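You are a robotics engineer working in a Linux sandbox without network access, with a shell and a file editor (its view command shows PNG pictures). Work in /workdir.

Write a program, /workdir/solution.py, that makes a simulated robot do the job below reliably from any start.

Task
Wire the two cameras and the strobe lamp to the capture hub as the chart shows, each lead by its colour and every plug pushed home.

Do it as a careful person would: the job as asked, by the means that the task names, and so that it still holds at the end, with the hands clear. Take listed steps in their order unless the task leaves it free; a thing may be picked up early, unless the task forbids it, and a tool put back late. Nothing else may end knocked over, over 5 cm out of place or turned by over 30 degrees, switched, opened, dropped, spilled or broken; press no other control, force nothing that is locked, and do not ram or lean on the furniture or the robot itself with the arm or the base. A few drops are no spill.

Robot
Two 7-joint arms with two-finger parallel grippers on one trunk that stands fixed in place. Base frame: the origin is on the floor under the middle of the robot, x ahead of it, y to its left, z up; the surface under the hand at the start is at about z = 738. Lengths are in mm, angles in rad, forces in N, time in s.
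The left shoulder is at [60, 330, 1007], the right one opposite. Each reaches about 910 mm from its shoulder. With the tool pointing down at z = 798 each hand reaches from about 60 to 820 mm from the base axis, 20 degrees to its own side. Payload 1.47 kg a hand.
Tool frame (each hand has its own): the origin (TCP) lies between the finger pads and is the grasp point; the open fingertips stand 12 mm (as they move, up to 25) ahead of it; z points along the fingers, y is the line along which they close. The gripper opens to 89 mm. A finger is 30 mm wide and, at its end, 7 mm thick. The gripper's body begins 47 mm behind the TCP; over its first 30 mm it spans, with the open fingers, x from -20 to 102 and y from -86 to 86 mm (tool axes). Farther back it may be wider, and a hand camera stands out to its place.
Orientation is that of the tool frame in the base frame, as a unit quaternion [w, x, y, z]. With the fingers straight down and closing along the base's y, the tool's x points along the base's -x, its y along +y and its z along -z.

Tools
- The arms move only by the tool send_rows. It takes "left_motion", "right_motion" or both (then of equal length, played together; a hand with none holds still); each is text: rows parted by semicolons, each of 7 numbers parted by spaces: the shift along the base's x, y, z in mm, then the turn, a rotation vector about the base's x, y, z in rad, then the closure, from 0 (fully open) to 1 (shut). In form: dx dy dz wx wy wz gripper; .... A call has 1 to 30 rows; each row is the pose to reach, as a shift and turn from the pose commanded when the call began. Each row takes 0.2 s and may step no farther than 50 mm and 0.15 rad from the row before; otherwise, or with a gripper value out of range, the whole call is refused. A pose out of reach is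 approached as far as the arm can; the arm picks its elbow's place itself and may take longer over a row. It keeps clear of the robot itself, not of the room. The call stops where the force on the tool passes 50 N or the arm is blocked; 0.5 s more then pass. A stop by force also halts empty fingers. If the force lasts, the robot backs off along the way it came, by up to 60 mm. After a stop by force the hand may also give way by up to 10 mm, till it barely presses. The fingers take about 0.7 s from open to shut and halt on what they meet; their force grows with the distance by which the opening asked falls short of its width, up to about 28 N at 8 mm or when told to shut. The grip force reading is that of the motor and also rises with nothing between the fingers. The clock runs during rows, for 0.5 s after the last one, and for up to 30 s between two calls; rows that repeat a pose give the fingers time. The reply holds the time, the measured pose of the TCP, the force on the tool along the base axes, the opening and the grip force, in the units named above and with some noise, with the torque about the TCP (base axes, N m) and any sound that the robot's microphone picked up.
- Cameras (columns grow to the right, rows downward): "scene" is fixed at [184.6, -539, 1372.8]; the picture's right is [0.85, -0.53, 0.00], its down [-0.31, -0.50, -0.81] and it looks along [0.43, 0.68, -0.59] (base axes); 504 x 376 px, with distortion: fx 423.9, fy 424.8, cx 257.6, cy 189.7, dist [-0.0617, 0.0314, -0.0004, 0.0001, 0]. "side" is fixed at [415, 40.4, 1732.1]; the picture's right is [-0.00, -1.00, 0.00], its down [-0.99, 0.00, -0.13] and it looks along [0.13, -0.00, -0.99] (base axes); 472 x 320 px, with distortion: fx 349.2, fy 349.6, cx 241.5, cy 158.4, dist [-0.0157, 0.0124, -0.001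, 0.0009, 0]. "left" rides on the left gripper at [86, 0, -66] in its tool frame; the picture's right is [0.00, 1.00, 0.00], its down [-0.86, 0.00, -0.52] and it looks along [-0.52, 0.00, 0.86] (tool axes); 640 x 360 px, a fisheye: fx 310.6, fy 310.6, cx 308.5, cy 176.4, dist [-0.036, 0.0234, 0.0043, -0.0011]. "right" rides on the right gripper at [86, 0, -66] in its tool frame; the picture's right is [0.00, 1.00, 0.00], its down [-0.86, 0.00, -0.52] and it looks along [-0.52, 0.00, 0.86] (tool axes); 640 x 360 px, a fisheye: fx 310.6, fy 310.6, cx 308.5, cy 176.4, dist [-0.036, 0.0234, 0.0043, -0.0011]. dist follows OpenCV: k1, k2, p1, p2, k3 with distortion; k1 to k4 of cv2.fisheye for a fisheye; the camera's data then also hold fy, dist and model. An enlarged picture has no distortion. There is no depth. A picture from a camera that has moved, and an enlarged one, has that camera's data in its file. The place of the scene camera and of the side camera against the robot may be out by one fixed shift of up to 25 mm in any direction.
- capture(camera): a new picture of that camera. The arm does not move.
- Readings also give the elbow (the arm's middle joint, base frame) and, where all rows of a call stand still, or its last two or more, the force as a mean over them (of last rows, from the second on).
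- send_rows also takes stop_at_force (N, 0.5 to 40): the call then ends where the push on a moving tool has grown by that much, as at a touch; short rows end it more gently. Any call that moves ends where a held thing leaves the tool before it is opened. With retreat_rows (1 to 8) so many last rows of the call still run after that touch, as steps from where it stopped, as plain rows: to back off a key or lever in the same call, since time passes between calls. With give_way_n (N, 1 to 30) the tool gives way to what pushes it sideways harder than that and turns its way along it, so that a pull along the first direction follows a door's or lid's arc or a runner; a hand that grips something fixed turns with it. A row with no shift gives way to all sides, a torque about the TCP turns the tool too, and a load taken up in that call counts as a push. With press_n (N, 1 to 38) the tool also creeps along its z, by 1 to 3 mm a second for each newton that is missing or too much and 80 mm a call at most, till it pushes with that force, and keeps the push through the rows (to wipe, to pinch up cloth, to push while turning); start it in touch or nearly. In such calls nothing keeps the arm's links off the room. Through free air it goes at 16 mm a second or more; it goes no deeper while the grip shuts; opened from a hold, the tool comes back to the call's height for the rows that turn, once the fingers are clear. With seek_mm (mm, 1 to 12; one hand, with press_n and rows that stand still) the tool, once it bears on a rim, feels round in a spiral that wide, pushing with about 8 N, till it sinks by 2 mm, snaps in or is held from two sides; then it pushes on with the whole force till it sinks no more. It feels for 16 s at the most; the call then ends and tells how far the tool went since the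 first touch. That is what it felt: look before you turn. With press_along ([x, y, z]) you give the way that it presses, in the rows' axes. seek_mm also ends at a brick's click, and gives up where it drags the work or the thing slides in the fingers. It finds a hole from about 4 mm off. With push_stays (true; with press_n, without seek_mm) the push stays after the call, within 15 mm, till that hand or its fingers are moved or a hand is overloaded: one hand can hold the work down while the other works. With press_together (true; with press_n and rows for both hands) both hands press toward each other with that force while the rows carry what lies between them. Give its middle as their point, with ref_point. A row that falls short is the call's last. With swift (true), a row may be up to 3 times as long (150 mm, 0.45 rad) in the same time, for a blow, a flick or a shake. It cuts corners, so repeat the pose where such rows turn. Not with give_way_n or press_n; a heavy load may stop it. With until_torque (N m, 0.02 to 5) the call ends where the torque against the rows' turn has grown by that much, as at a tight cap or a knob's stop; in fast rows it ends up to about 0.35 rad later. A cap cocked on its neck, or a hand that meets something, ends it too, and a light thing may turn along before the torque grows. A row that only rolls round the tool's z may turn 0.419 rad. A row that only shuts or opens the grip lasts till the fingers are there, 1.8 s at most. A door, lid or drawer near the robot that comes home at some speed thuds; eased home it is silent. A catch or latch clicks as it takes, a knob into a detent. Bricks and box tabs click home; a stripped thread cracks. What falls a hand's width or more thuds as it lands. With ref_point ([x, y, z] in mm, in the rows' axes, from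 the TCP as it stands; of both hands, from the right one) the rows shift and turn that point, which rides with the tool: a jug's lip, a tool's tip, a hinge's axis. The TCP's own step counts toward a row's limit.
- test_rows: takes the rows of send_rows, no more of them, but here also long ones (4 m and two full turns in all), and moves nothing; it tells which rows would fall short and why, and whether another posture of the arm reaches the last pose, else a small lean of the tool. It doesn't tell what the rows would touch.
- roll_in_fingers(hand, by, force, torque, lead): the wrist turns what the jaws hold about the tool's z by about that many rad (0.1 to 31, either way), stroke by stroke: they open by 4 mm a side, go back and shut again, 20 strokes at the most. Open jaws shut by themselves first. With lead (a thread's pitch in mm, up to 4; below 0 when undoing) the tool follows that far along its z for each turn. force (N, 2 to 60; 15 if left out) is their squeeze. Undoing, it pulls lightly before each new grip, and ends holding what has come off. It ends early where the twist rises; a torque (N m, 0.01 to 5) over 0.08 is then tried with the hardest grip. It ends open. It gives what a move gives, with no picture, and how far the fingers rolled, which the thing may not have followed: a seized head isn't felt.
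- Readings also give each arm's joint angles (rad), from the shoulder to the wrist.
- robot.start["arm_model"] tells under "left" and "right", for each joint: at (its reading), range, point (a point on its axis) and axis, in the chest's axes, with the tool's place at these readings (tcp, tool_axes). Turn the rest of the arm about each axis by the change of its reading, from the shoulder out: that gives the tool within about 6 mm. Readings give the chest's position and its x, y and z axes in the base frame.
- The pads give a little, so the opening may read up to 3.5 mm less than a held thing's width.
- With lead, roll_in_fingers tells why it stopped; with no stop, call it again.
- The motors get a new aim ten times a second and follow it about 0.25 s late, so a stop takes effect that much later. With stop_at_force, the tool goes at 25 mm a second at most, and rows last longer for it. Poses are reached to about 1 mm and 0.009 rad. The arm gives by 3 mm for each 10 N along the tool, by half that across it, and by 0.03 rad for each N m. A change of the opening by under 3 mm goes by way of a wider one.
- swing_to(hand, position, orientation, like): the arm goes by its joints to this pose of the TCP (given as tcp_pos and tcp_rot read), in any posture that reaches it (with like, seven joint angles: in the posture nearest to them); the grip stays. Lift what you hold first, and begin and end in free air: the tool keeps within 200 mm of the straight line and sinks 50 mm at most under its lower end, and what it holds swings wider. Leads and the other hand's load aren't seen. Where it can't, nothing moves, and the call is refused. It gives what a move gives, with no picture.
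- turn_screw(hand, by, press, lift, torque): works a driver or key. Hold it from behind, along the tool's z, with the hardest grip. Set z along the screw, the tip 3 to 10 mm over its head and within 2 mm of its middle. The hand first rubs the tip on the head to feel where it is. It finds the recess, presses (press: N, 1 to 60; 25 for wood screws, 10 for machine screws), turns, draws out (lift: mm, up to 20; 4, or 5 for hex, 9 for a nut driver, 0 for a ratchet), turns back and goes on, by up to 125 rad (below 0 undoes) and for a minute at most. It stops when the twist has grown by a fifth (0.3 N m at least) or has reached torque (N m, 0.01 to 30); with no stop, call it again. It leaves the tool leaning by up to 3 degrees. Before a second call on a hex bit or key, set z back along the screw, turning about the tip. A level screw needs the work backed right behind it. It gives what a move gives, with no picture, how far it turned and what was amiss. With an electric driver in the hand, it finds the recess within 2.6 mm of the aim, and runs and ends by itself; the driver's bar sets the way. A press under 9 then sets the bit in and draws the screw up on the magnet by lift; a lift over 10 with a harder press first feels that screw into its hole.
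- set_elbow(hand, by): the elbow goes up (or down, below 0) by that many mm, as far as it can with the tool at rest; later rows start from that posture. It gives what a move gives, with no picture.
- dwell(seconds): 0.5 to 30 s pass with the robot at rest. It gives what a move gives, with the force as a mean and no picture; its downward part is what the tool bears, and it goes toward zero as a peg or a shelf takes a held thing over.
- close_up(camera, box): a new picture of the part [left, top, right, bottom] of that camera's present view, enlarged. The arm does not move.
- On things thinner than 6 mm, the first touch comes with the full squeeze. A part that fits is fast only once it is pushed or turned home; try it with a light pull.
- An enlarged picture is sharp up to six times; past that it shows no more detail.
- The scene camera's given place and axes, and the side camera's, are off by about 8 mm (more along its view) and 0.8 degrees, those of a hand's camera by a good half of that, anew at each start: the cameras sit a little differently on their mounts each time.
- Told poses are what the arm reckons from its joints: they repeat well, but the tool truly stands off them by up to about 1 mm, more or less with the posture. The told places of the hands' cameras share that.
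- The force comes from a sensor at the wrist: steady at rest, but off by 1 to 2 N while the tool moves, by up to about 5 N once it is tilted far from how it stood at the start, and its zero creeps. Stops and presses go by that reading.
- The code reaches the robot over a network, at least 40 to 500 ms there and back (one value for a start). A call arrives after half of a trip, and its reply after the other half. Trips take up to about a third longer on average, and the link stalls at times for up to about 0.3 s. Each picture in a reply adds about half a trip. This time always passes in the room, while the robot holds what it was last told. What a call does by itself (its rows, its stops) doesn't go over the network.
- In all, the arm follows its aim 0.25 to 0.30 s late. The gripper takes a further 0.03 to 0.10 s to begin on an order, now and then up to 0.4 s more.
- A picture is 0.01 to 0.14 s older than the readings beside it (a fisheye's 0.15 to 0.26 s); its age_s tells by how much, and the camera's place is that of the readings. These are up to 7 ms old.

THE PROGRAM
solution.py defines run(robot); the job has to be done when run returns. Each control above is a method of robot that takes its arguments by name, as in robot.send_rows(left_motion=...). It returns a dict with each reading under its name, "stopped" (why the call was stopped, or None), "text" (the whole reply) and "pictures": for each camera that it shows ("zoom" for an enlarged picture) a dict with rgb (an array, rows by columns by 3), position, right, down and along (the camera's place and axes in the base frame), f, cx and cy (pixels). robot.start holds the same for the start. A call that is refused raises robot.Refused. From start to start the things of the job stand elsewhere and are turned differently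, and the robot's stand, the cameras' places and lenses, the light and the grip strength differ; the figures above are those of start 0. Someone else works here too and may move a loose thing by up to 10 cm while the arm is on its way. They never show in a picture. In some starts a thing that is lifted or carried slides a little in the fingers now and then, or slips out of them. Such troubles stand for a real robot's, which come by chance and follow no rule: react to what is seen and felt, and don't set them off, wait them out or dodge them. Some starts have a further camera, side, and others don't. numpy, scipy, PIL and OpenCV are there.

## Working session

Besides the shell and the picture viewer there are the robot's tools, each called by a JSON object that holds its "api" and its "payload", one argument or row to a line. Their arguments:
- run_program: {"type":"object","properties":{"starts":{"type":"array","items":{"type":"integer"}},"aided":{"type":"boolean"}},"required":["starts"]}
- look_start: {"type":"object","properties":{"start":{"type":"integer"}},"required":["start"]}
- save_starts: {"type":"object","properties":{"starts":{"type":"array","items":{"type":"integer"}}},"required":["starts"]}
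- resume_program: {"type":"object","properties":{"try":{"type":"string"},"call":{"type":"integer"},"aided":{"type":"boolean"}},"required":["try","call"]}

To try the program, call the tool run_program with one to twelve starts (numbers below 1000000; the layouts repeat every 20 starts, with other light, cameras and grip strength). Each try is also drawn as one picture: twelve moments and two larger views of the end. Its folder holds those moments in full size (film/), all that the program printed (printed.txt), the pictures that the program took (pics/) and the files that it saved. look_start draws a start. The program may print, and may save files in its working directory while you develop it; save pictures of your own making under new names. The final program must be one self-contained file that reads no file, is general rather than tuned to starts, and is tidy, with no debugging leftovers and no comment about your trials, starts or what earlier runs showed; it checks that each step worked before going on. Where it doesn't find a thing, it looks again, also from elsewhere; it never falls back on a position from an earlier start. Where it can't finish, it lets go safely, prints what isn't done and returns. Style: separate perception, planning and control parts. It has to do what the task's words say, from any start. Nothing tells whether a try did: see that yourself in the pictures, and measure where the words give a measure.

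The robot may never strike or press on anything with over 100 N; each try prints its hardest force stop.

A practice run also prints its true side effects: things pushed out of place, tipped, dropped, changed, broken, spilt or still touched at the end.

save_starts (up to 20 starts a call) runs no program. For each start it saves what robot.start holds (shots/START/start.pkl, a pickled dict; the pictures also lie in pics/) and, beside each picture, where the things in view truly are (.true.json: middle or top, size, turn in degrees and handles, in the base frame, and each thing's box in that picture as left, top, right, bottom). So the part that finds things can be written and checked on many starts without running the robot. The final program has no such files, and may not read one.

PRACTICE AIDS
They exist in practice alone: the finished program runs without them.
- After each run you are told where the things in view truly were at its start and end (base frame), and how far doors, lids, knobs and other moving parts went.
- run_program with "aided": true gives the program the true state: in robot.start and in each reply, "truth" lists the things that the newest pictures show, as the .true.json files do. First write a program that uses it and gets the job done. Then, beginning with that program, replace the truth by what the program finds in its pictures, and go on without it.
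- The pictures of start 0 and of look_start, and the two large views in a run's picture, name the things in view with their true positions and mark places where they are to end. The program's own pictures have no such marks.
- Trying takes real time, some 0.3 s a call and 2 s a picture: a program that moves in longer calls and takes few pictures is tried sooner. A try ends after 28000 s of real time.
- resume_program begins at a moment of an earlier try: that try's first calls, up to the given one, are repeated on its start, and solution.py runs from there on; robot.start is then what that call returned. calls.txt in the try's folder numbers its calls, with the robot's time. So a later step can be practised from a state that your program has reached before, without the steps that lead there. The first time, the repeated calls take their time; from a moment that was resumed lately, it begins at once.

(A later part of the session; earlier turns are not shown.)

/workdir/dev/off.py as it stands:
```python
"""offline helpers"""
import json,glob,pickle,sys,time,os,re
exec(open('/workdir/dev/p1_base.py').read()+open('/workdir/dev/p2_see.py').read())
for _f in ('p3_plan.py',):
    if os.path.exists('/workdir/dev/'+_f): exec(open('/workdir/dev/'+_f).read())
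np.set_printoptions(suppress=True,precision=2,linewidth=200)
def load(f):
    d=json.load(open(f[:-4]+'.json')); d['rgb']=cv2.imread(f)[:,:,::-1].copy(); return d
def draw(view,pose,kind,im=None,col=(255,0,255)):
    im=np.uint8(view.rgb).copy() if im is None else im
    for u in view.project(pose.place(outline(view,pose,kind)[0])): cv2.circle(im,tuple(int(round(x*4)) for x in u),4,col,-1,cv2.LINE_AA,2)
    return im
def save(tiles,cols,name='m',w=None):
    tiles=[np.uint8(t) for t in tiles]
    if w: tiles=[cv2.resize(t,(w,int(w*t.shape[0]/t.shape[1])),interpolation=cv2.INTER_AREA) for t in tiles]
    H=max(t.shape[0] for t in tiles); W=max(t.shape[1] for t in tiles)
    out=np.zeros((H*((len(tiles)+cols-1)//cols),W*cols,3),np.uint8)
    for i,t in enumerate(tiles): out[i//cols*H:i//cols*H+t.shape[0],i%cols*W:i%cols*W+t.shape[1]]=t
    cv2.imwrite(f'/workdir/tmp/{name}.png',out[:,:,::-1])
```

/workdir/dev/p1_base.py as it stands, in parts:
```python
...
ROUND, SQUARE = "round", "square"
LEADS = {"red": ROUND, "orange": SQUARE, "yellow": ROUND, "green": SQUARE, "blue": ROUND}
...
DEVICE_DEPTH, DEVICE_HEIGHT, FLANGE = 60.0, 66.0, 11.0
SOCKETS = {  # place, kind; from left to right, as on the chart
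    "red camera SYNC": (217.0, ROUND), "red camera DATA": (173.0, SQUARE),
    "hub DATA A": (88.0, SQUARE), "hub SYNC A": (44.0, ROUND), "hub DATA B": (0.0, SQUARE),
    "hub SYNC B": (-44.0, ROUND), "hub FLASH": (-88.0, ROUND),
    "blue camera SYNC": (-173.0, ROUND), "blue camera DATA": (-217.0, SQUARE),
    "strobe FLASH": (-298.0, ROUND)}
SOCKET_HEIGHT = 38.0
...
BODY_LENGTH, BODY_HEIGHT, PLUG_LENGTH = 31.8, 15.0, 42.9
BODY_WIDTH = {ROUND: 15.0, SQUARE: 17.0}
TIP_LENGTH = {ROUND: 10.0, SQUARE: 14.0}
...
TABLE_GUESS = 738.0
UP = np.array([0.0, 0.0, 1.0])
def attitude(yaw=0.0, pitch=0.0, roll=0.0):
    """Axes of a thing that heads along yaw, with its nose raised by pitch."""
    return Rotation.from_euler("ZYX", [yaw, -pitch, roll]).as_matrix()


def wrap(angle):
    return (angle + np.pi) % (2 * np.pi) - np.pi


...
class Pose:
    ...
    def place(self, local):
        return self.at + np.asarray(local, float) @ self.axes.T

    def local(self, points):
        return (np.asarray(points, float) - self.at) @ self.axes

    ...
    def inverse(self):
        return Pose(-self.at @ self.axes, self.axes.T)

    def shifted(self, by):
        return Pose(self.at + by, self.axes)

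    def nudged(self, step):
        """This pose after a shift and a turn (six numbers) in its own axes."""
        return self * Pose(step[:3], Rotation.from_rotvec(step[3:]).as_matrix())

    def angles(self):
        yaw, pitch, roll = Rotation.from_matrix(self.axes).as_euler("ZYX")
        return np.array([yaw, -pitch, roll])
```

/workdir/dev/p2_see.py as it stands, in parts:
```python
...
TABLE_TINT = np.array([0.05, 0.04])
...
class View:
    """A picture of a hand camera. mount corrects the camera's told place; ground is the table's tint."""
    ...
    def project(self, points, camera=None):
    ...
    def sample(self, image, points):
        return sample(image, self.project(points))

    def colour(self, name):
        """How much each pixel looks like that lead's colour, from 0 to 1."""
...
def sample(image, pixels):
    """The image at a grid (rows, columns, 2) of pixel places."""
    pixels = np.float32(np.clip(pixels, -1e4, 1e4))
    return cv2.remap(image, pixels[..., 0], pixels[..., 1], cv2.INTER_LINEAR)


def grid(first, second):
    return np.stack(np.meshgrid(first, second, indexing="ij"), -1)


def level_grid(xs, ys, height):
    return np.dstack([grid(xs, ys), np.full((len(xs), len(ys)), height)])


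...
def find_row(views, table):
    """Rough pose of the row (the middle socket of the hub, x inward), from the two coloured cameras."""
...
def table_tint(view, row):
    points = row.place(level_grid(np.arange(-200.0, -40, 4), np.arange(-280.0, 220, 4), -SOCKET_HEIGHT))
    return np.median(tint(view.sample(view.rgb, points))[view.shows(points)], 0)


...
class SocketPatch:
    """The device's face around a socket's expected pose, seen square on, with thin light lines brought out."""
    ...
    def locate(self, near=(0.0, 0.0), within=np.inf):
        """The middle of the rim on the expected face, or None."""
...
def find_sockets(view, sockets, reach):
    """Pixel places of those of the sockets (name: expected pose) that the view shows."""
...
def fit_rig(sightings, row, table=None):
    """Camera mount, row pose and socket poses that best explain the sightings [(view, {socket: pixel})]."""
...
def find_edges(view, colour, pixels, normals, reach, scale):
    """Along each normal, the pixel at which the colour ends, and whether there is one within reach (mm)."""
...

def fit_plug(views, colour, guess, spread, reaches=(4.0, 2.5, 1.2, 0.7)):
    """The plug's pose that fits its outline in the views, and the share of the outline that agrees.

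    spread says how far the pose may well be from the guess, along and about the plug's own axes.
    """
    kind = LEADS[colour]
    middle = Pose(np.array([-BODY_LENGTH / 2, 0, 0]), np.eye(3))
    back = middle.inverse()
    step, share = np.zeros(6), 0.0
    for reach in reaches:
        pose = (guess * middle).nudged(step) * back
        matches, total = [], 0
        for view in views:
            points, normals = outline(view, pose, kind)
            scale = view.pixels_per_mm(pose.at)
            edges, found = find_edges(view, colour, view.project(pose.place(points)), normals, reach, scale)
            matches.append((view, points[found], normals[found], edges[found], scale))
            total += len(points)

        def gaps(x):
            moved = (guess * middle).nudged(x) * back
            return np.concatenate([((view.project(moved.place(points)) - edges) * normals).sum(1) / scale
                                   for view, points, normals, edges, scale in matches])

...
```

```bash
cd /workdir/dev; python3 - <<'E'
s=open('p2_see.py').read()
s=s.replace('''def fit_plug(views, colour, guess, spread, reaches=(4.0, 2.5, 1.2, 0.7)):
    """The plug's pose that fits its outline in the views, and the share of the outline that agrees.

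    spread says how far the pose may well be from the guess, along and about the plug's own axes.
    """''','''def fit_plug(views, colour, guess, spread, held=False, reaches=(4.0, 2.5, 1.2, 0.7)):
    """The plug's pose that fits its outline in the views, and the share of the outline that agrees.

    spread says how far the pose may well be from the guess, along and about the plug's own axes.
    The flanks of a held plug are left out, as the pads mirror its colour.
    """''')
s=s.replace('''            edges, found = find_edges(''','''            if held:
                free = np.abs(points[:, 1]) < BODY_WIDTH[kind] / 2 - 1.2
                points, normals = points[free], normals[free]
            edges, found = find_edges(''')
s+='''

def plug_stencil(yaw, cell):
    """Weights around a body's middle that sum to 1 over a plug lying at that yaw, and to less over anything else."""
    span = np.arange(-40.0, 40.1, cell)
    along, across = np.moveaxis(grid(span, span) @ attitude(yaw)[:2, :2], -1, 0)
    along, across = along - BODY_LENGTH / 2, np.abs(across)
    parts = [(0.75, (along < -1) & (along > 1 - BODY_LENGTH) & (across < 6.5)),
             (0.25, (along < -BODY_LENGTH) & (along > -PLUG_LENGTH - 4) & (across < 2.5)),
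             (-0.2, (along < -BODY_LENGTH - 5) & (along > -PLUG_LENGTH - 6) & (across > 6) & (across < 10)),
             (-0.3, (along > 3) & (along < 11) & (across < 7)),
             (-0.2, (along < 0) & (along > -BODY_LENGTH) & (across > 10) & (across < 14))]
    return np.float32(sum(weight * part / part.sum() for weight, part in parts))


def find_plugs(view, colour, row, count):
    """Poses of up to so many plugs of a colour that lie in front of the row."""
    cell, level = 1.25, BODY_HEIGHT / 2 - SOCKET_HEIGHT
    xs, ys = np.arange(-360.0, -FLANGE, cell), np.arange(-460.0, 400.0, cell)
    cover = view.sample(view.colour(colour), row.place(level_grid(xs, ys, level)))
    yaws = np.arange(48) * np.pi / 24
    scores = np.array([cv2.filter2D(cover, -1, plug_stencil(yaw, cell), borderType=cv2.BORDER_CONSTANT) for yaw in yaws])
    best, found = scores.max(0), []
    while len(found) < count and best.max() > 0.6:
        i, j = np.unravel_index(best.argmax(), best.shape)
        middle = row * Pose(np.array([xs[i], ys[j], level]), attitude(yaws[scores[:, i, j].argmax()]))
        found.append(middle.nudged(np.array([BODY_LENGTH / 2, 0, 0, 0, 0, 0])))
        away = np.abs(middle.local(row.place(level_grid(xs, ys, level))))
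        best[(away[..., 0] < 28) & (away[..., 1] < 12)] = 0
    return found
'''
open('p2_see.py','w').write(s)
E
cat > t6.py <<'E'
from off import *
bad=0;T=[]
for s in range(20):
    d=pickle.load(open(f'/workdir/shots/{s}/start.pkl','rb')); t=time.time()
    vs=[View(d['pictures'][h]) for h in('left','right')]
    row=find_row(vs,739.7)
    tr=json.load(open(f'/workdir/shots/{s}/pics/000_scene.true.json'))['things']
    out=[]
    for col in LEADS:
        v=vs[0] if col in('red','green') else vs[1]
        v.ground=table_tint(v,row)
        ps=find_plugs(v,col,row,2)
        tp=[x for x in tr if x['name']==col+' plug']
        for p in ps:
            c=p.place([-16 if LEADS[col]==ROUND else -14,0,0])
            if not tp: continue
            x=min(tp,key=lambda x:np.linalg.norm(c-x['centre']))
            e=np.linalg.norm(c-x['centre']); y=np.degrees(p.angles()[0]); 
            dy=(y-x['yaw']-90+90)%180-90
            out.append(f"{col[0]}{e:.0f}/{dy:.0f}/{y:.0f}")
        if len(ps)<2: out.append(col+' MISSING')
    print(s,' '.join(out),round(time.time()-t,1))
E
python3 t6.py
```

```text
0 r5/-0/7 r5/-0/7 o7/-5/15 o7/-5/15 y10/-2/-8 y9/4/0 g3/4/0 g4/4/0 b8/-2/-45 b8/-0/22 1.9
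1 r4/-0/-8 r3/-0/-8 o6/-0/7 o5/-0/7 y7/4/0 y7/4/0 g4/-2/0 g4/-2/0 b7/2/-8 b8/2/-8 1.8
2 r4/-0/7 r4/-1/0 o4/-2/30 o3/-2/30 y5/0/-8 y4/0/-8 g4/-1/15 g5/1/15 b5/-3/0 b8/4/7 1.9
3 r2/-2/-8 r2/-2/-8 o6/4/-8 o5/-4/-15 y7/2/-22 y8/0/22 g1/4/-22 g3/4/-22 b10/-2/7 b14/-2/7 1.9
4 r6/-4/-8 r5/-4/-8 o8/-6/0 o8/-6/0 y8/-2/15 y8/-2/15 g6/-0/7 g7/2/15 b10/4/15 b11/-4/7 1.9
5 r3/-4/22 r3/2/30 o2/4/-15 o4/-3/-22 y2/2/0 y2/2/0 g2/1/15 g2/1/15 b2/-1/0 b1/-2/0 1.9
6 r8/-1/-15 r7/-1/-15 o7/-0/-8 o7/-0/-8 y7/0/-8 y7/-4/-8 g4/4/22 g6/-4/15 b7/0/22 b8/-2/22 1.9
7 r2/0/-8 r2/0/-8 o7/-1/0 o7/-1/0 y6/-2/0 y6/-2/0 g2/-0/-8 g4/7/0 b5/-3/0 b5/4/7 1.9
8 r2/0/30 r1/1/30 o8/2/-8 o8/2/-8 y6/0/-8 y7/0/-8 g4/3/-22 g4/3/-22 b6/0/-8 b5/4/0 1.9
9 r4/-1/-15 r4/-1/-15 o5/0/15 o6/0/15 y4/-1/0 y4/-1/0 g4/2/22 g4/4/22 b5/4/15 b5/4/15 2.0
10 r2/-2/7 r4/-2/7 o4/5/0 o4/-2/-8 y1/4/-8 y2/4/-8 g4/-3/-15 g3/-3/-15 b1/-1/0 b2/-1/0 2.0
11 r8/-1/0 r9/-2/0 o7/-2/22 o7/-2/22 y8/-2/7 y8/-2/7 g7/2/22 g8/2/22 b7/2/7 b7/2/7 1.9
12 r7/-2/15 r10/-1/-30 o4/-1/-30 o6/-2/-30 y5/-3/15 y5/-3/15 g8/4/0 g9/-4/-8 b3/2/0 b4/4/7 1.9
13 r9/-2/-22 r8/-2/-22 o5/-2/7 o5/-2/7 y5/3/0 y5/3/0 g6/2/-8 g6/2/-8 b6/-0/7 b8/-0/7 1.9
14 r2/-3/-15 r4/-3/-15 o5/-1/-22 o5/-1/-22 y3/-1/-22 y5/-1/-22 g2/2/-8 g3/2/-8 b2/2/-8 b4/-0/-8 2.0
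15 r7/-3/0 r7/-3/0 o8/-4/-8 o7/-4/-8 y10/-1/-15 y9/-2/-15 g8/-2/-15 g8/6/-8 b11/2/7 b10/4/15 2.1
16 r5/-2/0 r6/-3/0 o5/-2/-15 o7/-2/-15 y3/-3/-22 y4/4/-8 g4/0/22 g3/0/22 b2/-0/7 b4/0/7 2.1
17 r2/0/-8 r2/0/-8 o3/-2/7 o3/-2/7 y3/4/22 y3/4/22 g1/1/-22 g2/1/-22 b3/3/0 b3/3/0 2.0
18 r7/-2/-38 r8/-4/-30 o6/-0/-8 o5/-0/-8 y7/-2/-8 y6/-2/-8 g6/-4/15 g5/-4/15 b8/4/0 b7/4/0 2.1
19 r4/-2/-8 r6/-2/-8 o2/-1/-22 o3/-1/-22 y2/-1/15 y1/-2/7 g3/1/0 g5/1/0 b5/0/15 b5/0/15 2.0
```

```bash
cd /workdir/dev; grep -n "" ../runs/006_start0/printed.txt | sed -n '1,40p' | cut -c1-330; python3 - <<'E'
import pickle
d=pickle.load(open('/workdir/shots/7/start.pkl','rb'))
print([k for k in d]); print(d['right_joint angles'] if 'right_joint angles' in d else None)
print(d['arm_model']['right'])
for s in range(20):
    d=pickle.load(open(f'/workdir/shots/{s}/start.pkl','rb'))
    print(s,d['left_tcp_pos'],d['right_tcp_pos'],d['left_joint angles'][6],d['right_joint angles'][6],d['chest position'],list(d['pictures']))
E
```

```text
1:move [ 350  400 1000] {}  -> [349.9, 399.9, 999.7] [0.0, -0.149, 0.989, 0.0] F [0.1, -0.4, -0.1] T [0.05, 0.02, 0.0] w 88.8 0.1 stop None t 1.7 []
2:move [ 500 -300  800] {}  -> [499.7, -300.0, 799.4] [0.0, -0.002, 1.0, 0.001] F [0.1, 0.1, -0.1] T [-0.01, 0.01, 0.0] w 27.5 0.0 stop None t 5.2 []
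3:move [ 500 -300  770] {}  -> [500.6, -299.7, 770.7] [-0.001, 0.003, 1.0, -0.003] F [0.2, 0.1, 0.1] T [-0.02, 0.03, 0.01] w 14.7 0.1 stop None t 6.6 []
4:shift [0, 0, 0] {'press_n': 4}  -> [500.0, -299.7, 766.1] [-0.001, 0.003, 1.0, -0.003] F [0.1, 0.2, -0.2] T [-0.03, 0.01, 0.01] w 14.7 0.1 stop None t 8.0 []
5:shift [0, 0, 10] {}  -> [499.7, -299.8, 775.1] [-0.001, 0.003, 1.0, -0.003] F [0.0, 0.0, -0.4] T [0.0, 0.02, -0.01] w 14.7 0.0 stop None t 9.0 []
6:shift [0, 0, -13] {}  -> [500.5, -299.6, 763.5] [0.0, 0.003, 1.0, -0.003] F [0.2, 0.1, 1.8] T [-0.02, -0.02, 0.0] w 14.7 0.2 stop None t 11.2 []
7:shift [0, 0, 50] {}  -> [499.6, -300.4, 812.4] [0.0, 0.003, 1.0, -0.003] F [0.0, 0.3, -0.3] T [-0.06, 0.0, -0.01] w 27.5 0.1 stop None t 12.5 []
8:move [ 552.4 -139.4  800. ] {}  -> [552.5, -138.4, 800.7] [0.001, -0.174, 0.985, 0.003] F [0.2, 0.2, 0.0] T [-0.04, 0.02, 0.0] w 27.5 0.0 stop None t 14.8 []
9:move [ 552.4 -139.4  766. ] {}  -> [552.9, -140.4, 765.3] [-0.003, -0.174, 0.985, 0.0] F [0.1, 0.0, 0.3] T [-0.02, 0.02, -0.01] w 27.5 0.1 stop None t 16.4 []
10:shift [0, 0, 0] {}  -> [552.8, -140.3, 765.6] [-0.002, -0.174, 0.985, 0.0] F [0.3, 0.2, 0.1] T [-0.03, 0.04, -0.01] w 17.2 28.3 stop None t 18.1 []
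11:shift [0, 0, 30] {}  -> [552.3, -139.6, 796.0] [-0.002, -0.174, 0.985, 0.0] F [0.2, 0.1, -0.4] T [-0.02, 0.03, 0.01] w 17.2 27.7 stop None t 19.8 []
12:move [ 600.  -137.6  796. ] {}  -> [600.9, -138.1, 795.9] [0.001, 0.0, 1.0, 0.0] F [0.1, 0.1, -0.5] T [-0.02, 0.02, 0.0] w 16.8 27.5 stop None t 21.4 []
13:move [ 625.  -137.6  796. ] {}  -> [624.3, -138.2, 795.5] [0.001, -0.001, 1.0, 0.0] F [0.2, 0.2, -0.6] T [-0.04, 0.03, 0.0] w 16.8 28.0 stop None t 22.4 []
14:move [ 625.  -137.6  796. ] {}  -> [624.9, -137.0, 796.5] [0.001, -0.001, 1.0, 0.0] F [0.0, 0.2, -0.3] T [-0.04, 0.0, 0.0] w 16.8 28.5 stop None t 23.4 []
15:move [ 625.  -137.6  796. ] {}  -> [625.8, -137.6, 795.6] [0.001, 0.0, 1.0, 0.0] F [0.2, 0.3, -0.4] T [-0.04, 0.03, 0.0] w 16.8 28.2 stop None t 24.4 []
16:move [ 625.  -137.6  796. ] {}  -> [624.8, -136.9, 796.5] [-0.005, -0.001, 1.0, -0.002] F [0.2, 0.1, -0.2] T [-0.02, 0.03, -0.01] w 16.8 28.3 stop None t 25.4 []
17:=== offset [0, 0, 0]
18:move [ 630.  -137.6  796. ] {}  -> [629.8, -138.4, 795.4] [0.001, 0.0, 1.0, 0.0] F [0.1, 0.2, -0.4] T [-0.03, 0.01, 0.0] w 16.8 27.9 stop None t 26.9 []
19:move [ 630.  -137.6  796. ] {}  -> [630.2, -137.1, 796.4] [0.001, 0.0, 1.0, 0.0] F [0.2, 0.2, -0.4] T [-0.03, 0.04, -0.01] w 16.8 28.3 stop None t 27.9 []
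20:shift [9, 0, 0] {'stop_at_force': 10}  -> [638.0, -136.6, 796.1] [-0.001, 0.003, 1.0, 0.001] F [-3.3, 1.0, 0.4] T [-0.01, 0.05, 0.03] w 16.8 27.5 stop None t 30.5 []
21:shift [4, 0, 0] {}  -> [641.4, -136.6, 796.1] [-0.002, 0.003, 1.0, 0.0] F [-5.0, 0.3, 1.7] T [-0.03, 0.05, 0.01] w 16.8 27.1 stop None t 32.4 []
22:shift [2, 0, 0] {}  -> [642.2, -136.6, 796.0] [-0.003, 0.003, 1.0, 0.0] F [-7.6, -0.2, 2.7] T [-0.04, 0.06, -0.01] w 16.8 27.8 stop None t 33.8 []
23:shift [2, 0, 0] {}  -> [642.8, -136.4, 796.2] [-0.004, 0.003, 1.0, 0.0] F [-9.8, -0.2, 3.4] T [-0.05, 0.05, -0.01] w 16.8 28.3 stop None t 35.2 []
24:shift [2, 0, 0] {}  -> [645.5, -136.4, 796.2] [-0.003, 0.003, 1.0, 0.0] F [-8.9, 0.0, 3.1] T [-0.09, 0.07, -0.02] w 16.8 27.8 stop None t 36.6 []
25:shift [2, 0, 0] {}  -> [647.6, -136.1, 796.1] [-0.003, 0.003, 1.0, 0.0] F [-9.2, 0.0, 2.5] T [-0.05, 0.07, -0.02] w 16.8 28.4 stop None t 38.1 ['heard: snap']
26:shift [-1.5, 0, 0] {}  -> [647.7, -136.1, 796.0] [-0.003, 0.003, 1.0, 0.0] F [-6.5, 0.9, 1.7] T [-0.06, 0.07, 0.0] w 16.8 27.8 stop None t 39.3 []
27:shift [-1.5, 0, 0] {}  -> [647.6, -136.2, 795.9] [0.0, 0.002, 1.0, 0.001] F [-0.6, 2.7, -0.4] T [-0.01, 0.05, 0.07] w 16.8 28.1 stop None t 40.5 []
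28:shift [-1.5, 0, 0] {}  -> [647.6, -136.2, 795.9] [0.0, 0.002, 1.0, 0.001] F [1.4, 2.9, -1.2] T [-0.02, 0.06, 0.09] w 16.8 27.5 stop None t 42.0 []
29:shift [-1.5, 0, 0] {}  -> [647.5, -136.4, 795.8] [0.003, 0.001, 1.0, 0.002] F [4.2, 3.4, -2.6] T [0.0, 0.01, 0.09] w 16.8 28.5 stop None t 43.3 []
30:shift [-1.5, 0, 0] {}  -> [646.5, -136.6, 795.8] [0.003, 0.001, 1.0, 0.002] F [8.4, 3.9, -5.2] T [0.0, 0.06, 0.1] w 16.8 27.9 stop None t 44.5 []
31:shift [-1.5, 0, 0] {}  -> [646.2, -136.7, 795.8] [0.004, 0.001, 1.0, 0.004] F [9.8, 4.3, -5.7] T [0.02, 0.05, 0.12] w 16.8 27.9 stop None t 45.7 []
32:shift [-18, 0, 0] {}  -> [623.3, -137.5, 796.1] [0.001, 0.002, 1.0, 0.001] F [0.4, 0.3, -0.3] T [-0.04, 0.05, -0.01] w 16.8 27.5 stop None t 47.8 ['heard: pop']
33:=== offset [0, 1.3, 0]
34:move [ 630.  -136.3  796. ] {}  -> [630.2, -136.0, 796.0] [0.001, 0.002, 1.0, 0.001] F [0.1, 0.3, -0.3] T [-0.04, 0.0, 0.0] w 16.8 27.7 stop None t 48.8 []
35:move [ 630.  -136.3  796. ] {}  -> [630.3, -136.4, 795.9] [-0.002, -0.003, 1.0, -0.003] F [0.3, 0.2, -0.3] T [-0.02, 0.02, 0.0] w 16.8 27.8 stop None t 49.8 []
36:shift [9, 0, 0] {'stop_at_force': 10}  -> [638.1, -136.5, 796.0] [-0.003, -0.003, 1.0, -0.003] F [-3.4, 0.2, 1.2] T [-0.06, 0.03, -0.01] w 16.8 26.9 stop None t 52.4 []
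37:shift [4, 0, 0] {}  -> [641.4, -136.4, 796.1] [-0.003, -0.003, 1.0, -0.003] F [-5.4, -0.3, 2.3] T [-0.06, 0.02, -0.02] w 16.8 28.4 stop None t 54.2 []
38:shift [2, 0, 0] {}  -> [642.4, -136.4, 796.2] [-0.004, -0.002, 1.0, -0.004] F [-8.2, -1.1, 3.4] T [-0.07, 0.05, -0.04] w 16.8 28.1 stop None t 55.6 []
39:shift [2, 0, 0] {}  -> [643.0, -136.4, 796.4] [-0.005, -0.003, 1.0, -0.004] F [-10.7, -1.3, 4.3] T [-0.07, 0.07, -0.05] w 16.8 28.2 stop None t 57.0 []
40:shift [2, 0, 0] {}  -> [646.0, -136.2, 796.2] [-0.004, -0.002, 1.0, -0.004] F [-9.3, -1.3, 3.3] T [-0.07, 0.08, -0.04] w 16.8 27.9 stop None t 58.5 []
['stopped', 'text', 'time', 'left_tcp_pos', 'left_tcp_rot', 'left_ft_force', 'left_torque', 'left_gripper_width', 'left_grip_force', 'left_joint angles', 'left_elbow', 'right_tcp_pos', 'right_tcp_rot', 'right_ft_force', 'right_torque', 'right_gripper_width', 'right_grip_force', 'right_joint angles', 'right_elbow', 'chest position', 'chest axes', 'pictures', 'arm_model']
[-1.299, -0.548, 1.011, 2.065, 0.463, 1.407, 2.702]
{'at': [-1.29783, -0.54786, 1.01072, 2.06542, 0.46304, 1.40726, 2.70107], 'range': [[-3.05433, 3.05433], [-2.02458, 2.05949], [-3.05433, 3.05433], [-0.05236, 3.15905], [-3.05433, 3.05433], [-1.65806, 3.10669], [-3.05433, 3.05433]], 'point': [[60.0, -330.0, 0.0], [60.0, -330.0, 0.0], [18.9, -183.0, 250.1], [68.1, -194.0, 264.6], [398.7, -311.7, 277.7], [398.7, -311.7, 277.7], [467.5, -344.3, 180.8]], 'axis': [[0.0, 0.0, 1.0], [0.963, 0.2696, 0.0], [-0.1404, 0.5016, 0.8537], [0.3165, 0.8397, -0.4413], [0.8924, -0.4214, -0.1617], [0.4269, 0.9043, -0.0005], [0.0008, -0.001, -1.0]], 'slides': [False, False, False, False, False, False, False], 'tcp': [467.6, -344.4, 31.0], 'tool_axes': [[-1.0, 0.0006, -0.0008], [0.0006, 1.0, -0.001], [0.0008, -0.001, -1.0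]]}
0 [391.0, 248.5, 1049.4] [373.3, -118.8, 1113.0] -2.758 -2.436 [0.0, 0.1, 1007.2] ['scene', 'right', 'left', 'side']
1 [469.6, 227.3, 1003.2] [439.8, -144.7, 1028.4] -2.625 -2.473 [0.1, -0.2, 1006.9] ['scene', 'right', 'left', 'side']
2 [438.0, 150.2, 1017.1] [428.1, -176.8, 1031.9] -2.655 -2.438 [0.0, 0.0, 1007.1] ['scene', 'right', 'left', 'side']
3 [340.3, 193.7, 1113.1] [445.3, -126.5, 1013.8] -2.405 -2.618 [-0.0, -0.2, 1007.0] ['scene', 'right', 'left', 'side']
4 [387.3, 57.2, 1079.7] [407.9, -271.7, 1030.2] -2.456 -2.358 [-0.2, -0.1, 1006.9] ['scene', 'right', 'left', 'side']
5 [371.4, 124.2, 1085.8] [368.2, -132.8, 1094.9] -2.419 -2.431 [-0.1, -0.0, 1007.0] ['scene', 'right', 'left', 'side']
6 [374.5, 115.5, 1103.4] [449.2, -246.5, 1012.4] -2.423 -2.395 [-0.1, 0.0, 1007.1] ['scene', 'right', 'left', 'side']
7 [461.6, 34.9, 1017.3] [467.7, -344.3, 1038.0] -2.496 2.702 [0.1, 0.1, 1007.2] ['scene', 'right', 'left', 'side']
8 [430.7, 169.5, 1057.6] [422.8, -189.6, 1059.0] -2.674 -2.423 [0.0, 0.0, 1007.1] ['scene', 'right', 'left', 'side']
9 [369.0, 132.5, 1108.3] [436.9, -151.9, 1034.3] -2.426 -2.464 [0.1, -0.0, 1007.0] ['scene', 'right', 'left', 'side']
10 [397.2, 237.6, 1097.4] [440.4, -142.4, 1025.1] -2.356 -2.468 [0.1, -0.1, 1007.1] ['scene', 'right', 'left', 'side']
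11 [438.8, 147.4, 1066.7] [368.1, -133.2, 1092.4] -2.644 -2.431 [-0.1, -0.1, 1007.2] ['scene', 'right', 'left', 'side']
12 [428.1, 175.6, 1073.0] [419.4, -195.3, 1063.4] -2.683 -2.424 [-0.2, 0.2, 1007.0] ['scene', 'right', 'left', 'side']
13 [423.6, 185.2, 1053.4] [381.8, -87.0, 1076.5] -2.499 -2.466 [0.1, 0.1, 1007.0] ['scene', 'right', 'left', 'side']
14 [382.8, 259.9, 1093.3] [427.0, -179.9, 1048.9] -2.78 -2.424 [-0.1, 0.2, 1006.9] ['scene', 'right', 'left', 'side']
15 [439.7, 144.8, 1057.4] [365.6, -141.8, 1091.7] -2.642 -2.436 [0.0, -0.0, 1007.1] ['scene', 'right', 'left', 'side']
16 [378.3, 100.8, 1073.5] [371.8, -275.1, 1106.7] -2.456 -2.424 [0.1, 0.1, 1007.0] ['scene', 'right', 'left', 'side']
17 [408.9, 215.7, 1034.0] [382.3, -85.1, 1077.2] -2.367 -2.461 [-0.1, 0.0, 1007.0] ['scene', 'right', 'left', 'side']
18 [365.8, 138.9, 1081.6] [423.4, -187.4, 1073.7] -2.417 -2.433 [0.1, 0.0, 1007.0] ['scene', 'right', 'left', 'side']
19 [449.9, 108.7, 1046.9] [430.3, -244.3, 1064.3] -2.628 -2.344 [-0.1, -0.1, 1007.0] ['scene', 'right', 'left', 'side']
```

```bash
cd /workdir/dev; cat e2.py; cat > t7.py <<'E'
from off import *
fs=sorted(glob.glob('/workdir/runs/004_start0/pics/*_zoom.png'))
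row=Pose(np.array([673,85,776.]),np.eye(3))
sock={n:Pose(row.place([0,p,0]),row.axes) for n,(p,k) in SOCKETS.items()}
for ff in (fs[:9],fs[9:]):
    S=[]
    for i,f in enumerate(ff):
        v=View(load(f)); o=find_sockets(v,sock,12); print(i,v.told.at,v.told.axes[:,2],round(v.focal[0]),len(o)); S.append((v,o))
    m,r,so=fit_rig(S,row); print('all',m[:3],np.degrees(m[3:]),r.at,np.degrees(r.angles()))
    m,r,so=fit_rig(S,row,739.7); print('all+table',m[:3],np.degrees(m[3:]),r.at,np.degrees(r.angles()))
    for n,p in so.items(): print('   ',n,r.local(p.at))
    import random
    for sub in ([0,1,2,3,4],[1,2,3,4,5],[0,2,4,6,8],[1,3,5,7,8],[4,5,6,7,8]):
        m,r,so=fit_rig([S[i] for i in sub],row); print(sub,m[:3],np.degrees(m[3:]),r.at)
E
python3 t7.py
```

```text
def run(robot):
    L=Arm(robot,'left'); R=Arm(robot,'right')
    for a,ys in ((R,[50,-100,-300]),(L,[280,120,-30])):
        if a is L: R.move([350,-350,1000],tool())
        else: L.move([350,400,1000],tool(0.3))
        for y in ys:
            a.move([560,y,850],tool())
            print(a.last[a.h+'_joint angles'],a.last[a.h+'_elbow'],[l for l in a.last['text'].split('\n') if 'allow' in l])
            for sg in (1,-1):
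                rows=';'.join('0 0 0 0 0 %.3f 0'%(sg*0.12*k) for k in range(1,26))
                r=robot.test_rows(**{a.h+'_motion':rows}); print(sg,r['text'][:700],r.keys())
        yc=-90 if a is R else 210
        for (x,y,z,yaw,pit) in [(620,yc,830,0,0),(620,yc+50,830,0,0),(620,yc-50,830,0,0),(580,yc,830,0,0),(620,yc,870,0,0),(620,yc,830,0,0.45),(620,yc,830,0.5,0.1),(620,yc,830,-0.5,0.1),(630,yc,830,0,-0.25)]:
            a.move([x,y,z],tool(yaw,pit),hold=1)
            print(a.last[a.h+'_joint angles'],a.last[a.h+'_elbow'])
            a.cap(); a.cu([190,110,430,350])
0 [533.1 -89.4 895.5] [ 0.52 -0.   -0.86] 686 2
1 [534.1 -40.6 895.7] [ 0.52 -0.   -0.86] 686 2
2 [ 533.3 -140.9  895.8] [ 0.51 -0.   -0.86] 686 2
3 [493.6 -91.  895.2] [ 0.52  0.   -0.86] 686 2
4 [533.8 -90.6 935.5] [ 0.52 -0.01 -0.85] 686 3
5 [512.5 -90.3 851.2] [ 0.84 -0.   -0.55] 686 2
6 [ 538.3 -134.3  886.6] [ 0.53  0.28 -0.8 ] 686 3
7 [539.  -46.3 886.9] [ 0.53 -0.29 -0.8 ] 686 2
8 [561.4 -90.4 914.9] [ 0.29 -0.   -0.96] 686 2
all [-1.48 -0.3  -0.26] [-0.1   0.81 -0.23] [668.88  79.71 776.82] [-0.12 -0.    0.  ]
all+table [-1.57  0.17 -0.67] [-0.1   0.84 -0.24] [668.81  79.69 777.62] [-0.06 -0.    0.  ]
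    red camera SYNC [  0. 217.   0.]
    red camera DATA [  0. 173.   0.]
    hub DATA A [ 0. 88.  0.]
    hub SYNC A [ 0. 44.  0.]
    hub DATA B [0. 0. 0.]
    hub SYNC B [ -0. -44.   0.]
    hub FLASH [ -0.02 -87.91  -0.14]
    blue camera SYNC [   0.04 -173.04   -0.13]
    blue camera DATA [  -0.03 -217.06   -0.06]
    strobe FLASH [  -0. -298.    0.]
[0, 1, 2, 3, 4] [ 0.75  0.08 -0.42] [-0.06  0.58 -0.14] [668.94  81.   777.23]
[1, 2, 3, 4, 5] [ 0.56  0.42 -0.35] [-0.07  0.71 -0.2 ] [669.07  81.36 777.31]
[0, 2, 4, 6, 8] [-0.82 -0.65 -0.31] [-0.09  0.63 -0.12] [669.03  79.64 776.62]
[1, 3, 5, 7, 8] [-1.85 -0.43  0.24] [-0.17  0.8  -0.21] [668.49  79.33 776.91]
[4, 5, 6, 7, 8] [-1.57 -0.42 -0.45] [-0.11  0.81 -0.06] [669.66  79.58 776.7 ]
0 [533.3 210.3 895.8] [ 0.52 -0.01 -0.86] 686 2
1 [534.1 259.8 895.5] [ 0.52 -0.   -0.85] 686 2
2 [535.2 160.3 896.2] [ 0.51 -0.   -0.86] 686 2
3 [494.4 211.4 896. ] [ 0.52 -0.   -0.85] 686 2
4 [534.1 210.4 936.2] [ 0.51 -0.   -0.86] 686 2
5 [514.4 210.  851.8] [ 0.84  0.   -0.55] 686 2
6 [538.6 166.3 886.9] [ 0.53  0.28 -0.8 ] 686 3
7 [539.9 255.2 886.5] [ 0.53 -0.29 -0.8 ] 686 2
8 [562.7 209.  915.3] [ 0.29 -0.   -0.96] 686 1
all [2.16 1.36 2.45] [0.05 0.14 0.28] [669.28  81.16 778.04] [ 0.01 -0.    0.  ]
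all+table [2.12 1.11 2.63] [0.04 0.15 0.28] [669.25  81.15 777.72] [ 0.01 -0.    0.  ]
    red camera SYNC [  0.07 216.97  -0.  ]
    red camera DATA [ -0.09 172.85   0.15]
    hub DATA A [-0.01 88.04  0.07]
    hub SYNC A [ 0.02 44.14 -0.13]
    hub DATA B [0. 0. 0.]
    hub SYNC B [ -0. -44.   0.]
    hub FLASH [  0. -88.   0.]
    blue camera SYNC [  -0. -173.    0.]
    blue camera DATA [   0. -217.    0.]
    strobe FLASH [  -0. -298.    0.]
[0, 1, 2, 3, 4] [-0.11  0.14  0.46] [0.02 0.17 0.17] [667.39  79.16 779.35]
[1, 2, 3, 4, 5] [0.21 1.72 2.46] [0.13 0.08 0.28] [669.13  79.06 778.23]
[0, 2, 4, 6, 8] [ 0.69  2.25 -0.21] [-0.2  -0.02  0.38] [668.86  79.04 781.6 ]
[1, 3, 5, 7, 8] [4.06 2.75 1.29] [0.4  0.09 0.34] [669.62  82.85 778.51]
[4, 5, 6, 7, 8] [3.55 0.89 1.08] [-0.11 -0.15  0.14] [670.19  81.51 778.23]
```

```bash
cd /workdir/dev; python3 - <<'E'
s=open('p2_see.py').read()
s+='''

def clear_spot(view, row, near):
    """The place on the table in front of the row, near that place along it, that lies farthest from all leads."""
    cell = 2.0
    xs, ys = np.arange(-260.0, 0, cell), np.arange(-200.0, 200, cell) + near
    points = row.place(level_grid(xs, ys, -SOCKET_HEIGHT))
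    cover = sum(view.sample(view.colour(colour), points) for colour in LEADS)
    room = np.minimum(ndimage.distance_transform_edt(cover < 0.3) * cell, 40)
    inside = (np.abs(xs + 110) < 65)[:, None] & (np.abs(ys - near) < 110)
    return points.reshape(-1, 3)[np.argmax(room * inside - 0.01 * np.abs(ys - near))]
'''
open('p2_see.py','w').write(s)
E
cat > p3_plan.py <<'E'


# =============================================================================
# Planning
# =============================================================================

CHART = {"red camera SYNC": "red", "hub SYNC A": "red", "red camera DATA": "green", "hub DATA A": "green",
         "hub DATA B": "orange", "blue camera DATA": "orange", "hub SYNC B": "blue", "blue camera SYNC": "blue",
         "hub FLASH": "yellow", "strobe FLASH": "yellow"}

# A hand's pose has its origin at the TCP, x ahead along the pads and z up, away from the fingertips.
SIDE = {"left": 1.0, "right": -1.0}
FULL_OPENING, FINGER_REACH, FINGER_WIDTH = 88.8, 23.8, 30.0
CAMERA_IN_HAND = np.array([-86.0, 0.0, 66.0])
GRIP_BACK = 21.0  # from the body's front to the middle of the pads
WORK_MIDDLE = {"left": 130.0, "right": -150.0}


def strain(hand, pose):
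    """How near the arm is to the end of its reach or of its wrist's turn; up to 1 is comfortable."""
    shoulder = pose.local([60.0, 330.0 * SIDE[hand], 1007.0])
    wrist = np.r_[76 * shoulder[:2] / np.linalg.norm(shoulder[:2]), 247.0]
    bearing = np.arctan2(pose.at[1] - 330.0 * SIDE[hand], pose.at[0] - 60.0)
    inward = SIDE[hand] * wrap(bearing - pose.angles()[0])
    return max(np.linalg.norm(wrist - shoulder) / 632, 0.8 + 0.25 * inward, -inward / 2.4)


def grasp_pose(plug, pitch, back=GRIP_BACK, clearance=2.0):
    """The hand's pose for taking a plug that lies on the table, with the fingertips so far above it."""
    rise = clearance - BODY_HEIGHT / 2 + FINGER_WIDTH / 2 * abs(np.sin(pitch))
    tips = Pose(plug.place([-back, 0, 0]) + rise * UP, attitude(plug.angles()[0], pitch))
    return tips.shifted(FINGER_REACH * tips.axes[:, 2])


def view_pose(hand, at, yaw=0.0, pitch=0.0):
    """A pose at that place, leaning outward as far as the arm needs."""
    poses = [Pose(at, attitude(yaw, pitch + lean)) for lean in np.arange(0, 0.55, 0.05)]
    return next((pose for pose in poses if strain(hand, pose) < 1), poses[-1])


def choose_hand(plug, socket, hands):
    for pitch in np.arange(0, 0.41, 0.05):
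        grasp = grasp_pose(plug, pitch)
        seated = socket.nudged(np.array([8.0, 0, 0, 0, 0, 0])) * plug.inverse() * grasp
        for hand in hands:
            if max(strain(hand, pose) for pose in (grasp, grasp.shifted(60 * UP), seated, seated.shifted(40 * UP))) < 1:
                return hand, pitch
    return None
E
cat > p4_act.py <<'E'


# =============================================================================
# Control
# =============================================================================

class Trouble(Exception):
    """A step did not work."""


class Path:
    """Poses and openings for an arm, one for each row."""

    def __init__(self, arm):
        self.rows = [(arm.aim, arm.opening)]

    def to(self, pose, step=45.0, opening=None):
        start, was = self.rows[-1]
        shift, turn = pose.at - start.at, Rotation.from_matrix(pose.axes @ start.axes.T).as_rotvec()
        count = int(max(np.linalg.norm(shift) / step, np.linalg.norm(turn) / 0.14)) + 1
        for part in np.arange(1, count + 1) / count:
            between = Pose(start.at + part * shift, Rotation.from_rotvec(part * turn).as_matrix() @ start.axes)
            self.rows.append((between, was if opening is None else opening))
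        return self

    def by(self, shift, step=45.0):
        return self.to(self.rows[-1][0].shifted(shift), step)

    def hold(self, opening=None):
        return self.to(self.rows[-1][0], opening=opening)


class Arm:
    """One arm with its gripper and camera. aim is the pose that it was last told to take."""
    TOOL_IN_HAND = np.diag([-1.0, 1.0, -1.0])

    def __init__(self, robot, hand):
        self.robot, self.hand, self.reading = robot, hand, robot.start
        self.aim, self.opening = self.pose, self.width
        self.mount, self.ground = np.zeros(6), TABLE_TINT

    @property
    def pose(self):
        w, x, y, z = self.reading[self.hand + "_tcp_rot"]
        axes = Rotation.from_quat([x, y, z, w]).as_matrix() @ self.TOOL_IN_HAND
        return Pose(np.array(self.reading[self.hand + "_tcp_pos"], float), axes)

    @property
    def force(self):
        return np.array(self.reading[self.hand + "_ft_force"], float)

    @property
    def width(self):
        return self.reading[self.hand + "_gripper_width"]

    def path(self):
        return Path(self)

    def follow(self, path, pressing=False, **guard):
        """Sends the path's rows; tells whether the arm got through them without a stop."""
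        for first in range(1, len(path.rows), 30):
            rows = path.rows[first:first + 30]
            motion = ";".join(" ".join(f"{value:.4f}" for value in (
                *(pose.at - self.aim.at), *Rotation.from_matrix(pose.axes @ self.aim.axes.T).as_rotvec(),
                np.clip(1 - opening / FULL_OPENING, 0, 1))) for pose, opening in rows)
            self.reading = self.robot.send_rows(**{self.hand + "_motion": motion}, **guard)
            self.aim, self.opening = rows[-1]
            miss = self.aim.inverse() * self.pose
            miss = np.r_[miss.at, Rotation.from_matrix(miss.axes).as_rotvec()]
            if self.reading["stopped"] or not pressing and np.linalg.norm(miss / np.repeat([4, 0.04], 3)) > 1:
                self.aim = self.pose
                return False
            if not pressing:
                self.aim = self.aim.nudged(0.15 * miss)
        return True

    def go(self, pose, opening=None):
        return self.follow(self.path().to(pose, opening=opening).hold())

    def swing(self, pose, like):
        x, y, z, w = Rotation.from_matrix(pose.axes @ self.TOOL_IN_HAND).as_quat()
        self.reading = self.robot.swing_to(hand=self.hand, position=pose.at.tolist(), orientation=[w, x, y, z], like=like)
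        self.aim = self.pose

    def look(self, box=None):
        if box is None:
            picture = self.robot.capture(camera=self.hand)["pictures"][self.hand]
        else:
            picture = self.robot.close_up(camera=self.hand, box=[int(edge) for edge in box])["pictures"]["zoom"]
        return View(picture, self.mount, self.ground)

    def look_at(self, point, size):
        """An enlarged picture, so many pixels of the whole view wide, around a point."""
        whole = View(self.robot.start["pictures"][self.hand]) if not hasattr(self, "lens") else self.lens
        middle = whole.project(point, self.pose * self.camera_in_hand)
        corner = np.clip(np.round(middle - size / 2), 0, np.array(whole.rgb.shape[1::-1]) - size)
        return self.look([*corner, *(corner + size)])


class Job:
    def __init__(self, robot):
        self.robot = robot
        self.arms = {hand: Arm(robot, hand) for hand in SIDE}
        for hand, arm in self.arms.items():
            arm.lens = View(robot.start["pictures"][hand])
            arm.camera_in_hand = arm.pose.inverse() * arm.lens.told
        self.rows, self.wired, self.active = {}, set(), None

    def park_pose(self, hand):
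        return Pose(np.array([350.0, 400.0 * SIDE[hand], 1000.0]), attitude(0.3 * SIDE[hand]))

    def use(self, hand):
        if hand != self.active:
            for other, arm in self.arms.items():
                if other != hand:
                    path = arm.path()
                    if arm.aim.at[2] < self.table + 150:
                        path.by((self.table + 150 - arm.aim.at[2]) * UP)
                    arm.follow(path.to(self.park_pose(other)))
            self.active = hand
            if hand not in self.rows:
                self.calibrate(self.arms[hand])
        return self.arms[hand]

    def socket(self, hand, name):
        return self.rows[hand].nudged(np.array([0, SOCKETS[name][0], 0, 0, 0, 0]))

    def prepare(self):
        self.table = TABLE_GUESS
        views = [arm.lens for arm in self.arms.values()]
        self.row = find_row(views, self.table)
        for hand, arm in self.arms.items():
            arm.ground = table_tint(arm.lens, self.row)
            if arm.reading[hand + "_joint angles"][6] > 0:
                arm.swing(self.park_pose(hand), [0.0, -0.3, 0.0, 2.1, 0.0, 1.3, -2.7])

    def survey(self, arm, along):
        at = self.row.place([-185.0, along, 235.0 - SOCKET_HEIGHT])
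        path = arm.path()
        if arm.aim.at[2] < self.table + 110:
            path.by((self.table + 110 - arm.aim.at[2]) * UP)
        arm.follow(path.to(Pose(at, self.row.axes)).hold())
        return arm.look()

    def calibrate(self, arm):
        hand, sightings = arm.hand, []
        middle = WORK_MIDDLE[hand] + 30 * SIDE[hand]
        spot = clear_spot(self.survey(arm, middle), self.row, middle)
        above = view_pose(hand, spot + 60 * UP)
        arm.follow(arm.path().to(above, opening=10.0).by(-28 * UP))
        arm.follow(arm.path().by(-20 * UP, step=1.2), stop_at_force=5)
        table = min(arm.pose.place([x, 0, -FINGER_REACH])[2] for x in (-FINGER_WIDTH / 2, FINGER_WIDTH / 2))
        print("table", hand, table, arm.force, arm.reading["stopped"], spot)
        self.table = table
        row = Pose(np.r_[self.row.at[:2], table + SOCKET_HEIGHT], self.row.axes)
        arm.follow(arm.path().by(80 * UP).hold(FULL_OPENING))
        for back, up, yaw, pitch in ((50, 55, 0.5, 0.1), (50, 55, 0, 0.45), (50, 55, -0.5, 0.1), (50, 55, 0, 0), (90, 100, 0, 0)):
            arm.go(view_pose(hand, row.place([-back, middle, up]), yaw, pitch))
            view = arm.look([190, 110, 430, 350])
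            expected = {name: row.nudged(np.array([0, place, 0, 0, 0, 0])) for name, (place, _) in SOCKETS.items()}
            sightings.append((view, find_sockets(view, expected, 15.0)))
        arm.mount, self.rows[hand], _ = fit_rig(sightings, row, table)
        self.row = self.rows[hand]
        print("rig", hand, [len(s[1]) for s in sightings], arm.mount[:3], np.degrees(arm.mount[3:]), self.row.at, self.row.angles())

    def pick(self, arm, colour, plug, pitch):
        kind = LEADS[colour]
        opening = BODY_WIDTH[kind] + 12
        arm.go(grasp_pose(plug, pitch).shifted(45 * UP), opening)
        view = arm.look_at(plug.place([-20, 0, 0]), 170)
        fitted, share = fit_plug([view], colour, plug, np.array([5, 5, 0.5, 0.03, 0.03, 0.2]))
        print(" hover", plug.local(fitted.at), np.degrees(fitted.angles()), share)
        if share < 0.5:
            raise Trouble("the plug is not where it was seen")
        plug = Pose(np.r_[fitted.at[:2], self.rows[arm.hand].at[2] - SOCKET_HEIGHT + BODY_HEIGHT / 2], attitude(fitted.angles()[0]))
        grasp = grasp_pose(plug, pitch)
        arm.follow(arm.path().to(grasp.shifted(25 * UP)).to(grasp, step=9).hold())
        print(" down", arm.pose.at - grasp.at, arm.force)
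        arm.follow(arm.path().hold(0.0))
        print(" closed", arm.width, arm.force)
        if abs(arm.width - BODY_WIDTH[kind]) > 2:
            arm.follow(arm.path().hold(opening).by(50 * UP))
            raise Trouble("the fingers did not close on the plug")
        return arm.pose.inverse() * plug

    def plug_in(self, arm, colour, name, held):
        kind, socket, row = LEADS[colour], self.socket(arm.hand, name), self.rows[arm.hand]
        tip = TIP_LENGTH[kind]

        def hand_at(gap):
            return socket.nudged(np.array([-gap, 0, 0, 0, 0, 0])) * held.inverse()

        held = Pose(held.at * [1, 0, 1], attitude(0, held.angles()[1]))
        ends = sorted([row.local(arm.aim.at)[1], SOCKETS[name][0]])
        over = any(ends[0] - 25 < SOCKETS[other][0] < ends[1] + 25 for other in self.wired)
        hover = hand_at(tip + 10)
        high = hover.shifted((26 if over else 4) * UP)
        arm.follow(arm.path().by((high.at[2] - arm.aim.at[2]) * UP, 20).to(high, 25).to(hover, 15).hold())
        print(" carried", arm.width, arm.force, arm.reading["stopped"])
        for attempt in range(3):
            if arm.width < 10:
                raise Trouble("the plug slipped out")
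            view = arm.look_at(arm.pose.place(held.place([-14, 0, 0])), 170)
            plug, share = fit_plug([view], colour, arm.pose * held, np.array([3, 1.5, 3, 0.02, 0.05, 0.02]), held=True)
            seen = arm.pose.inverse() * plug
            centre = SocketPatch(view, socket, kind, 4.0).locate()
            print(" held", held.at, seen.at, np.degrees(seen.angles()), round(share, 2), "socket", None if centre is None else socket.local(centre))
            if share > 0.6:
                held = Pose(seen.at, attitude(0, seen.angles()[1]))
            if centre is not None:
                socket = Pose(centre, socket.axes)
            arm.follow(arm.path().to(hand_at(tip + 3), 10).hold())
            arm.follow(arm.path().to(hand_at(-1.0), 2.0), pressing=True, stop_at_force=14)
            gap = -socket.local((arm.pose * held).at)
            print(" guarded", gap, arm.force, arm.reading["stopped"], "snap" in arm.reading["text"])
            if gap[0] < tip - 3:
                break
            arm.follow(arm.path().by(-(tip + 10 - gap[0]) * socket.axes[:, 0], 10).hold())
        else:
            arm.follow(arm.path().by(-28 * UP).hold(BODY_WIDTH[kind] + 10).by(70 * UP))
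            raise Trouble("the plug did not enter")
        ahead = socket.axes[:, 0]
        depth = -socket.local((arm.aim * held).at)[0]
        arm.follow(arm.path().by((depth + 8) * ahead, 3).hold(), pressing=True)
        print(" pushed", -socket.local((arm.pose * held).at), arm.force, "snap" in arm.reading["text"])
        arm.follow(arm.path().by(-7 * ahead).hold(BODY_WIDTH[kind] + 10).by(-2 * ahead).by(55 * UP, 30))
        self.wired.add(name)

    def wire(self, name, which):
        colour = CHART[name]
        hand = "left" if colour in ("red", "green") else "right"
        arm = self.use(hand)
        view = self.survey(arm, WORK_MIDDLE[hand])
        count = sum(CHART[other] == colour for other in CHART if other not in self.wired)
        plugs = sorted(find_plugs(view, colour, self.row, count), key=lambda plug: -plug.at[1])
        print(name, [(self.row.local(p.at).round(), round(np.degrees(p.angles()[0]))) for p in plugs])
        if len(plugs) < count:
            raise Trouble("a plug is not found")
        plug = plugs[min(which, count - 1)]
        choice = choose_hand(plug, self.socket(hand, name), [hand, "left" if hand == "right" else "right"])
        print(" choice", choice)
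        if choice is None:
            raise Trouble("out of reach")
        arm = self.use(choice[0])
        self.plug_in(arm, colour, name, self.pick(arm, colour, plug, choice[1]))


ORDER = [("hub SYNC B", 0), ("blue camera SYNC", 1), ("hub FLASH", 0), ("strobe FLASH", 1), ("hub DATA B", 0), ("blue camera DATA", 1),
         ("red camera DATA", 0), ("hub SYNC A", 1), ("red camera SYNC", 0), ("hub DATA A", 1)]


def run(robot):
    np.set_printoptions(suppress=True, precision=2)
    job = Job(robot)
    job.prepare()
    for name, which in ORDER:
        try:
            job.wire(name, which)
        except Trouble as trouble:
            print("TROUBLE", name, trouble)
    job.survey(job.use("left"), 0.0)
E
cat > build.sh <<'E'
cd /workdir/dev; cat p1_base.py p2_see.py p3_plan.py p4_act.py $@ > ../solution.py; python3 -m py_compile ../solution.py && wc -l ../solution.py
E
sh build.sh
```

```text
713 ../solution.py
```

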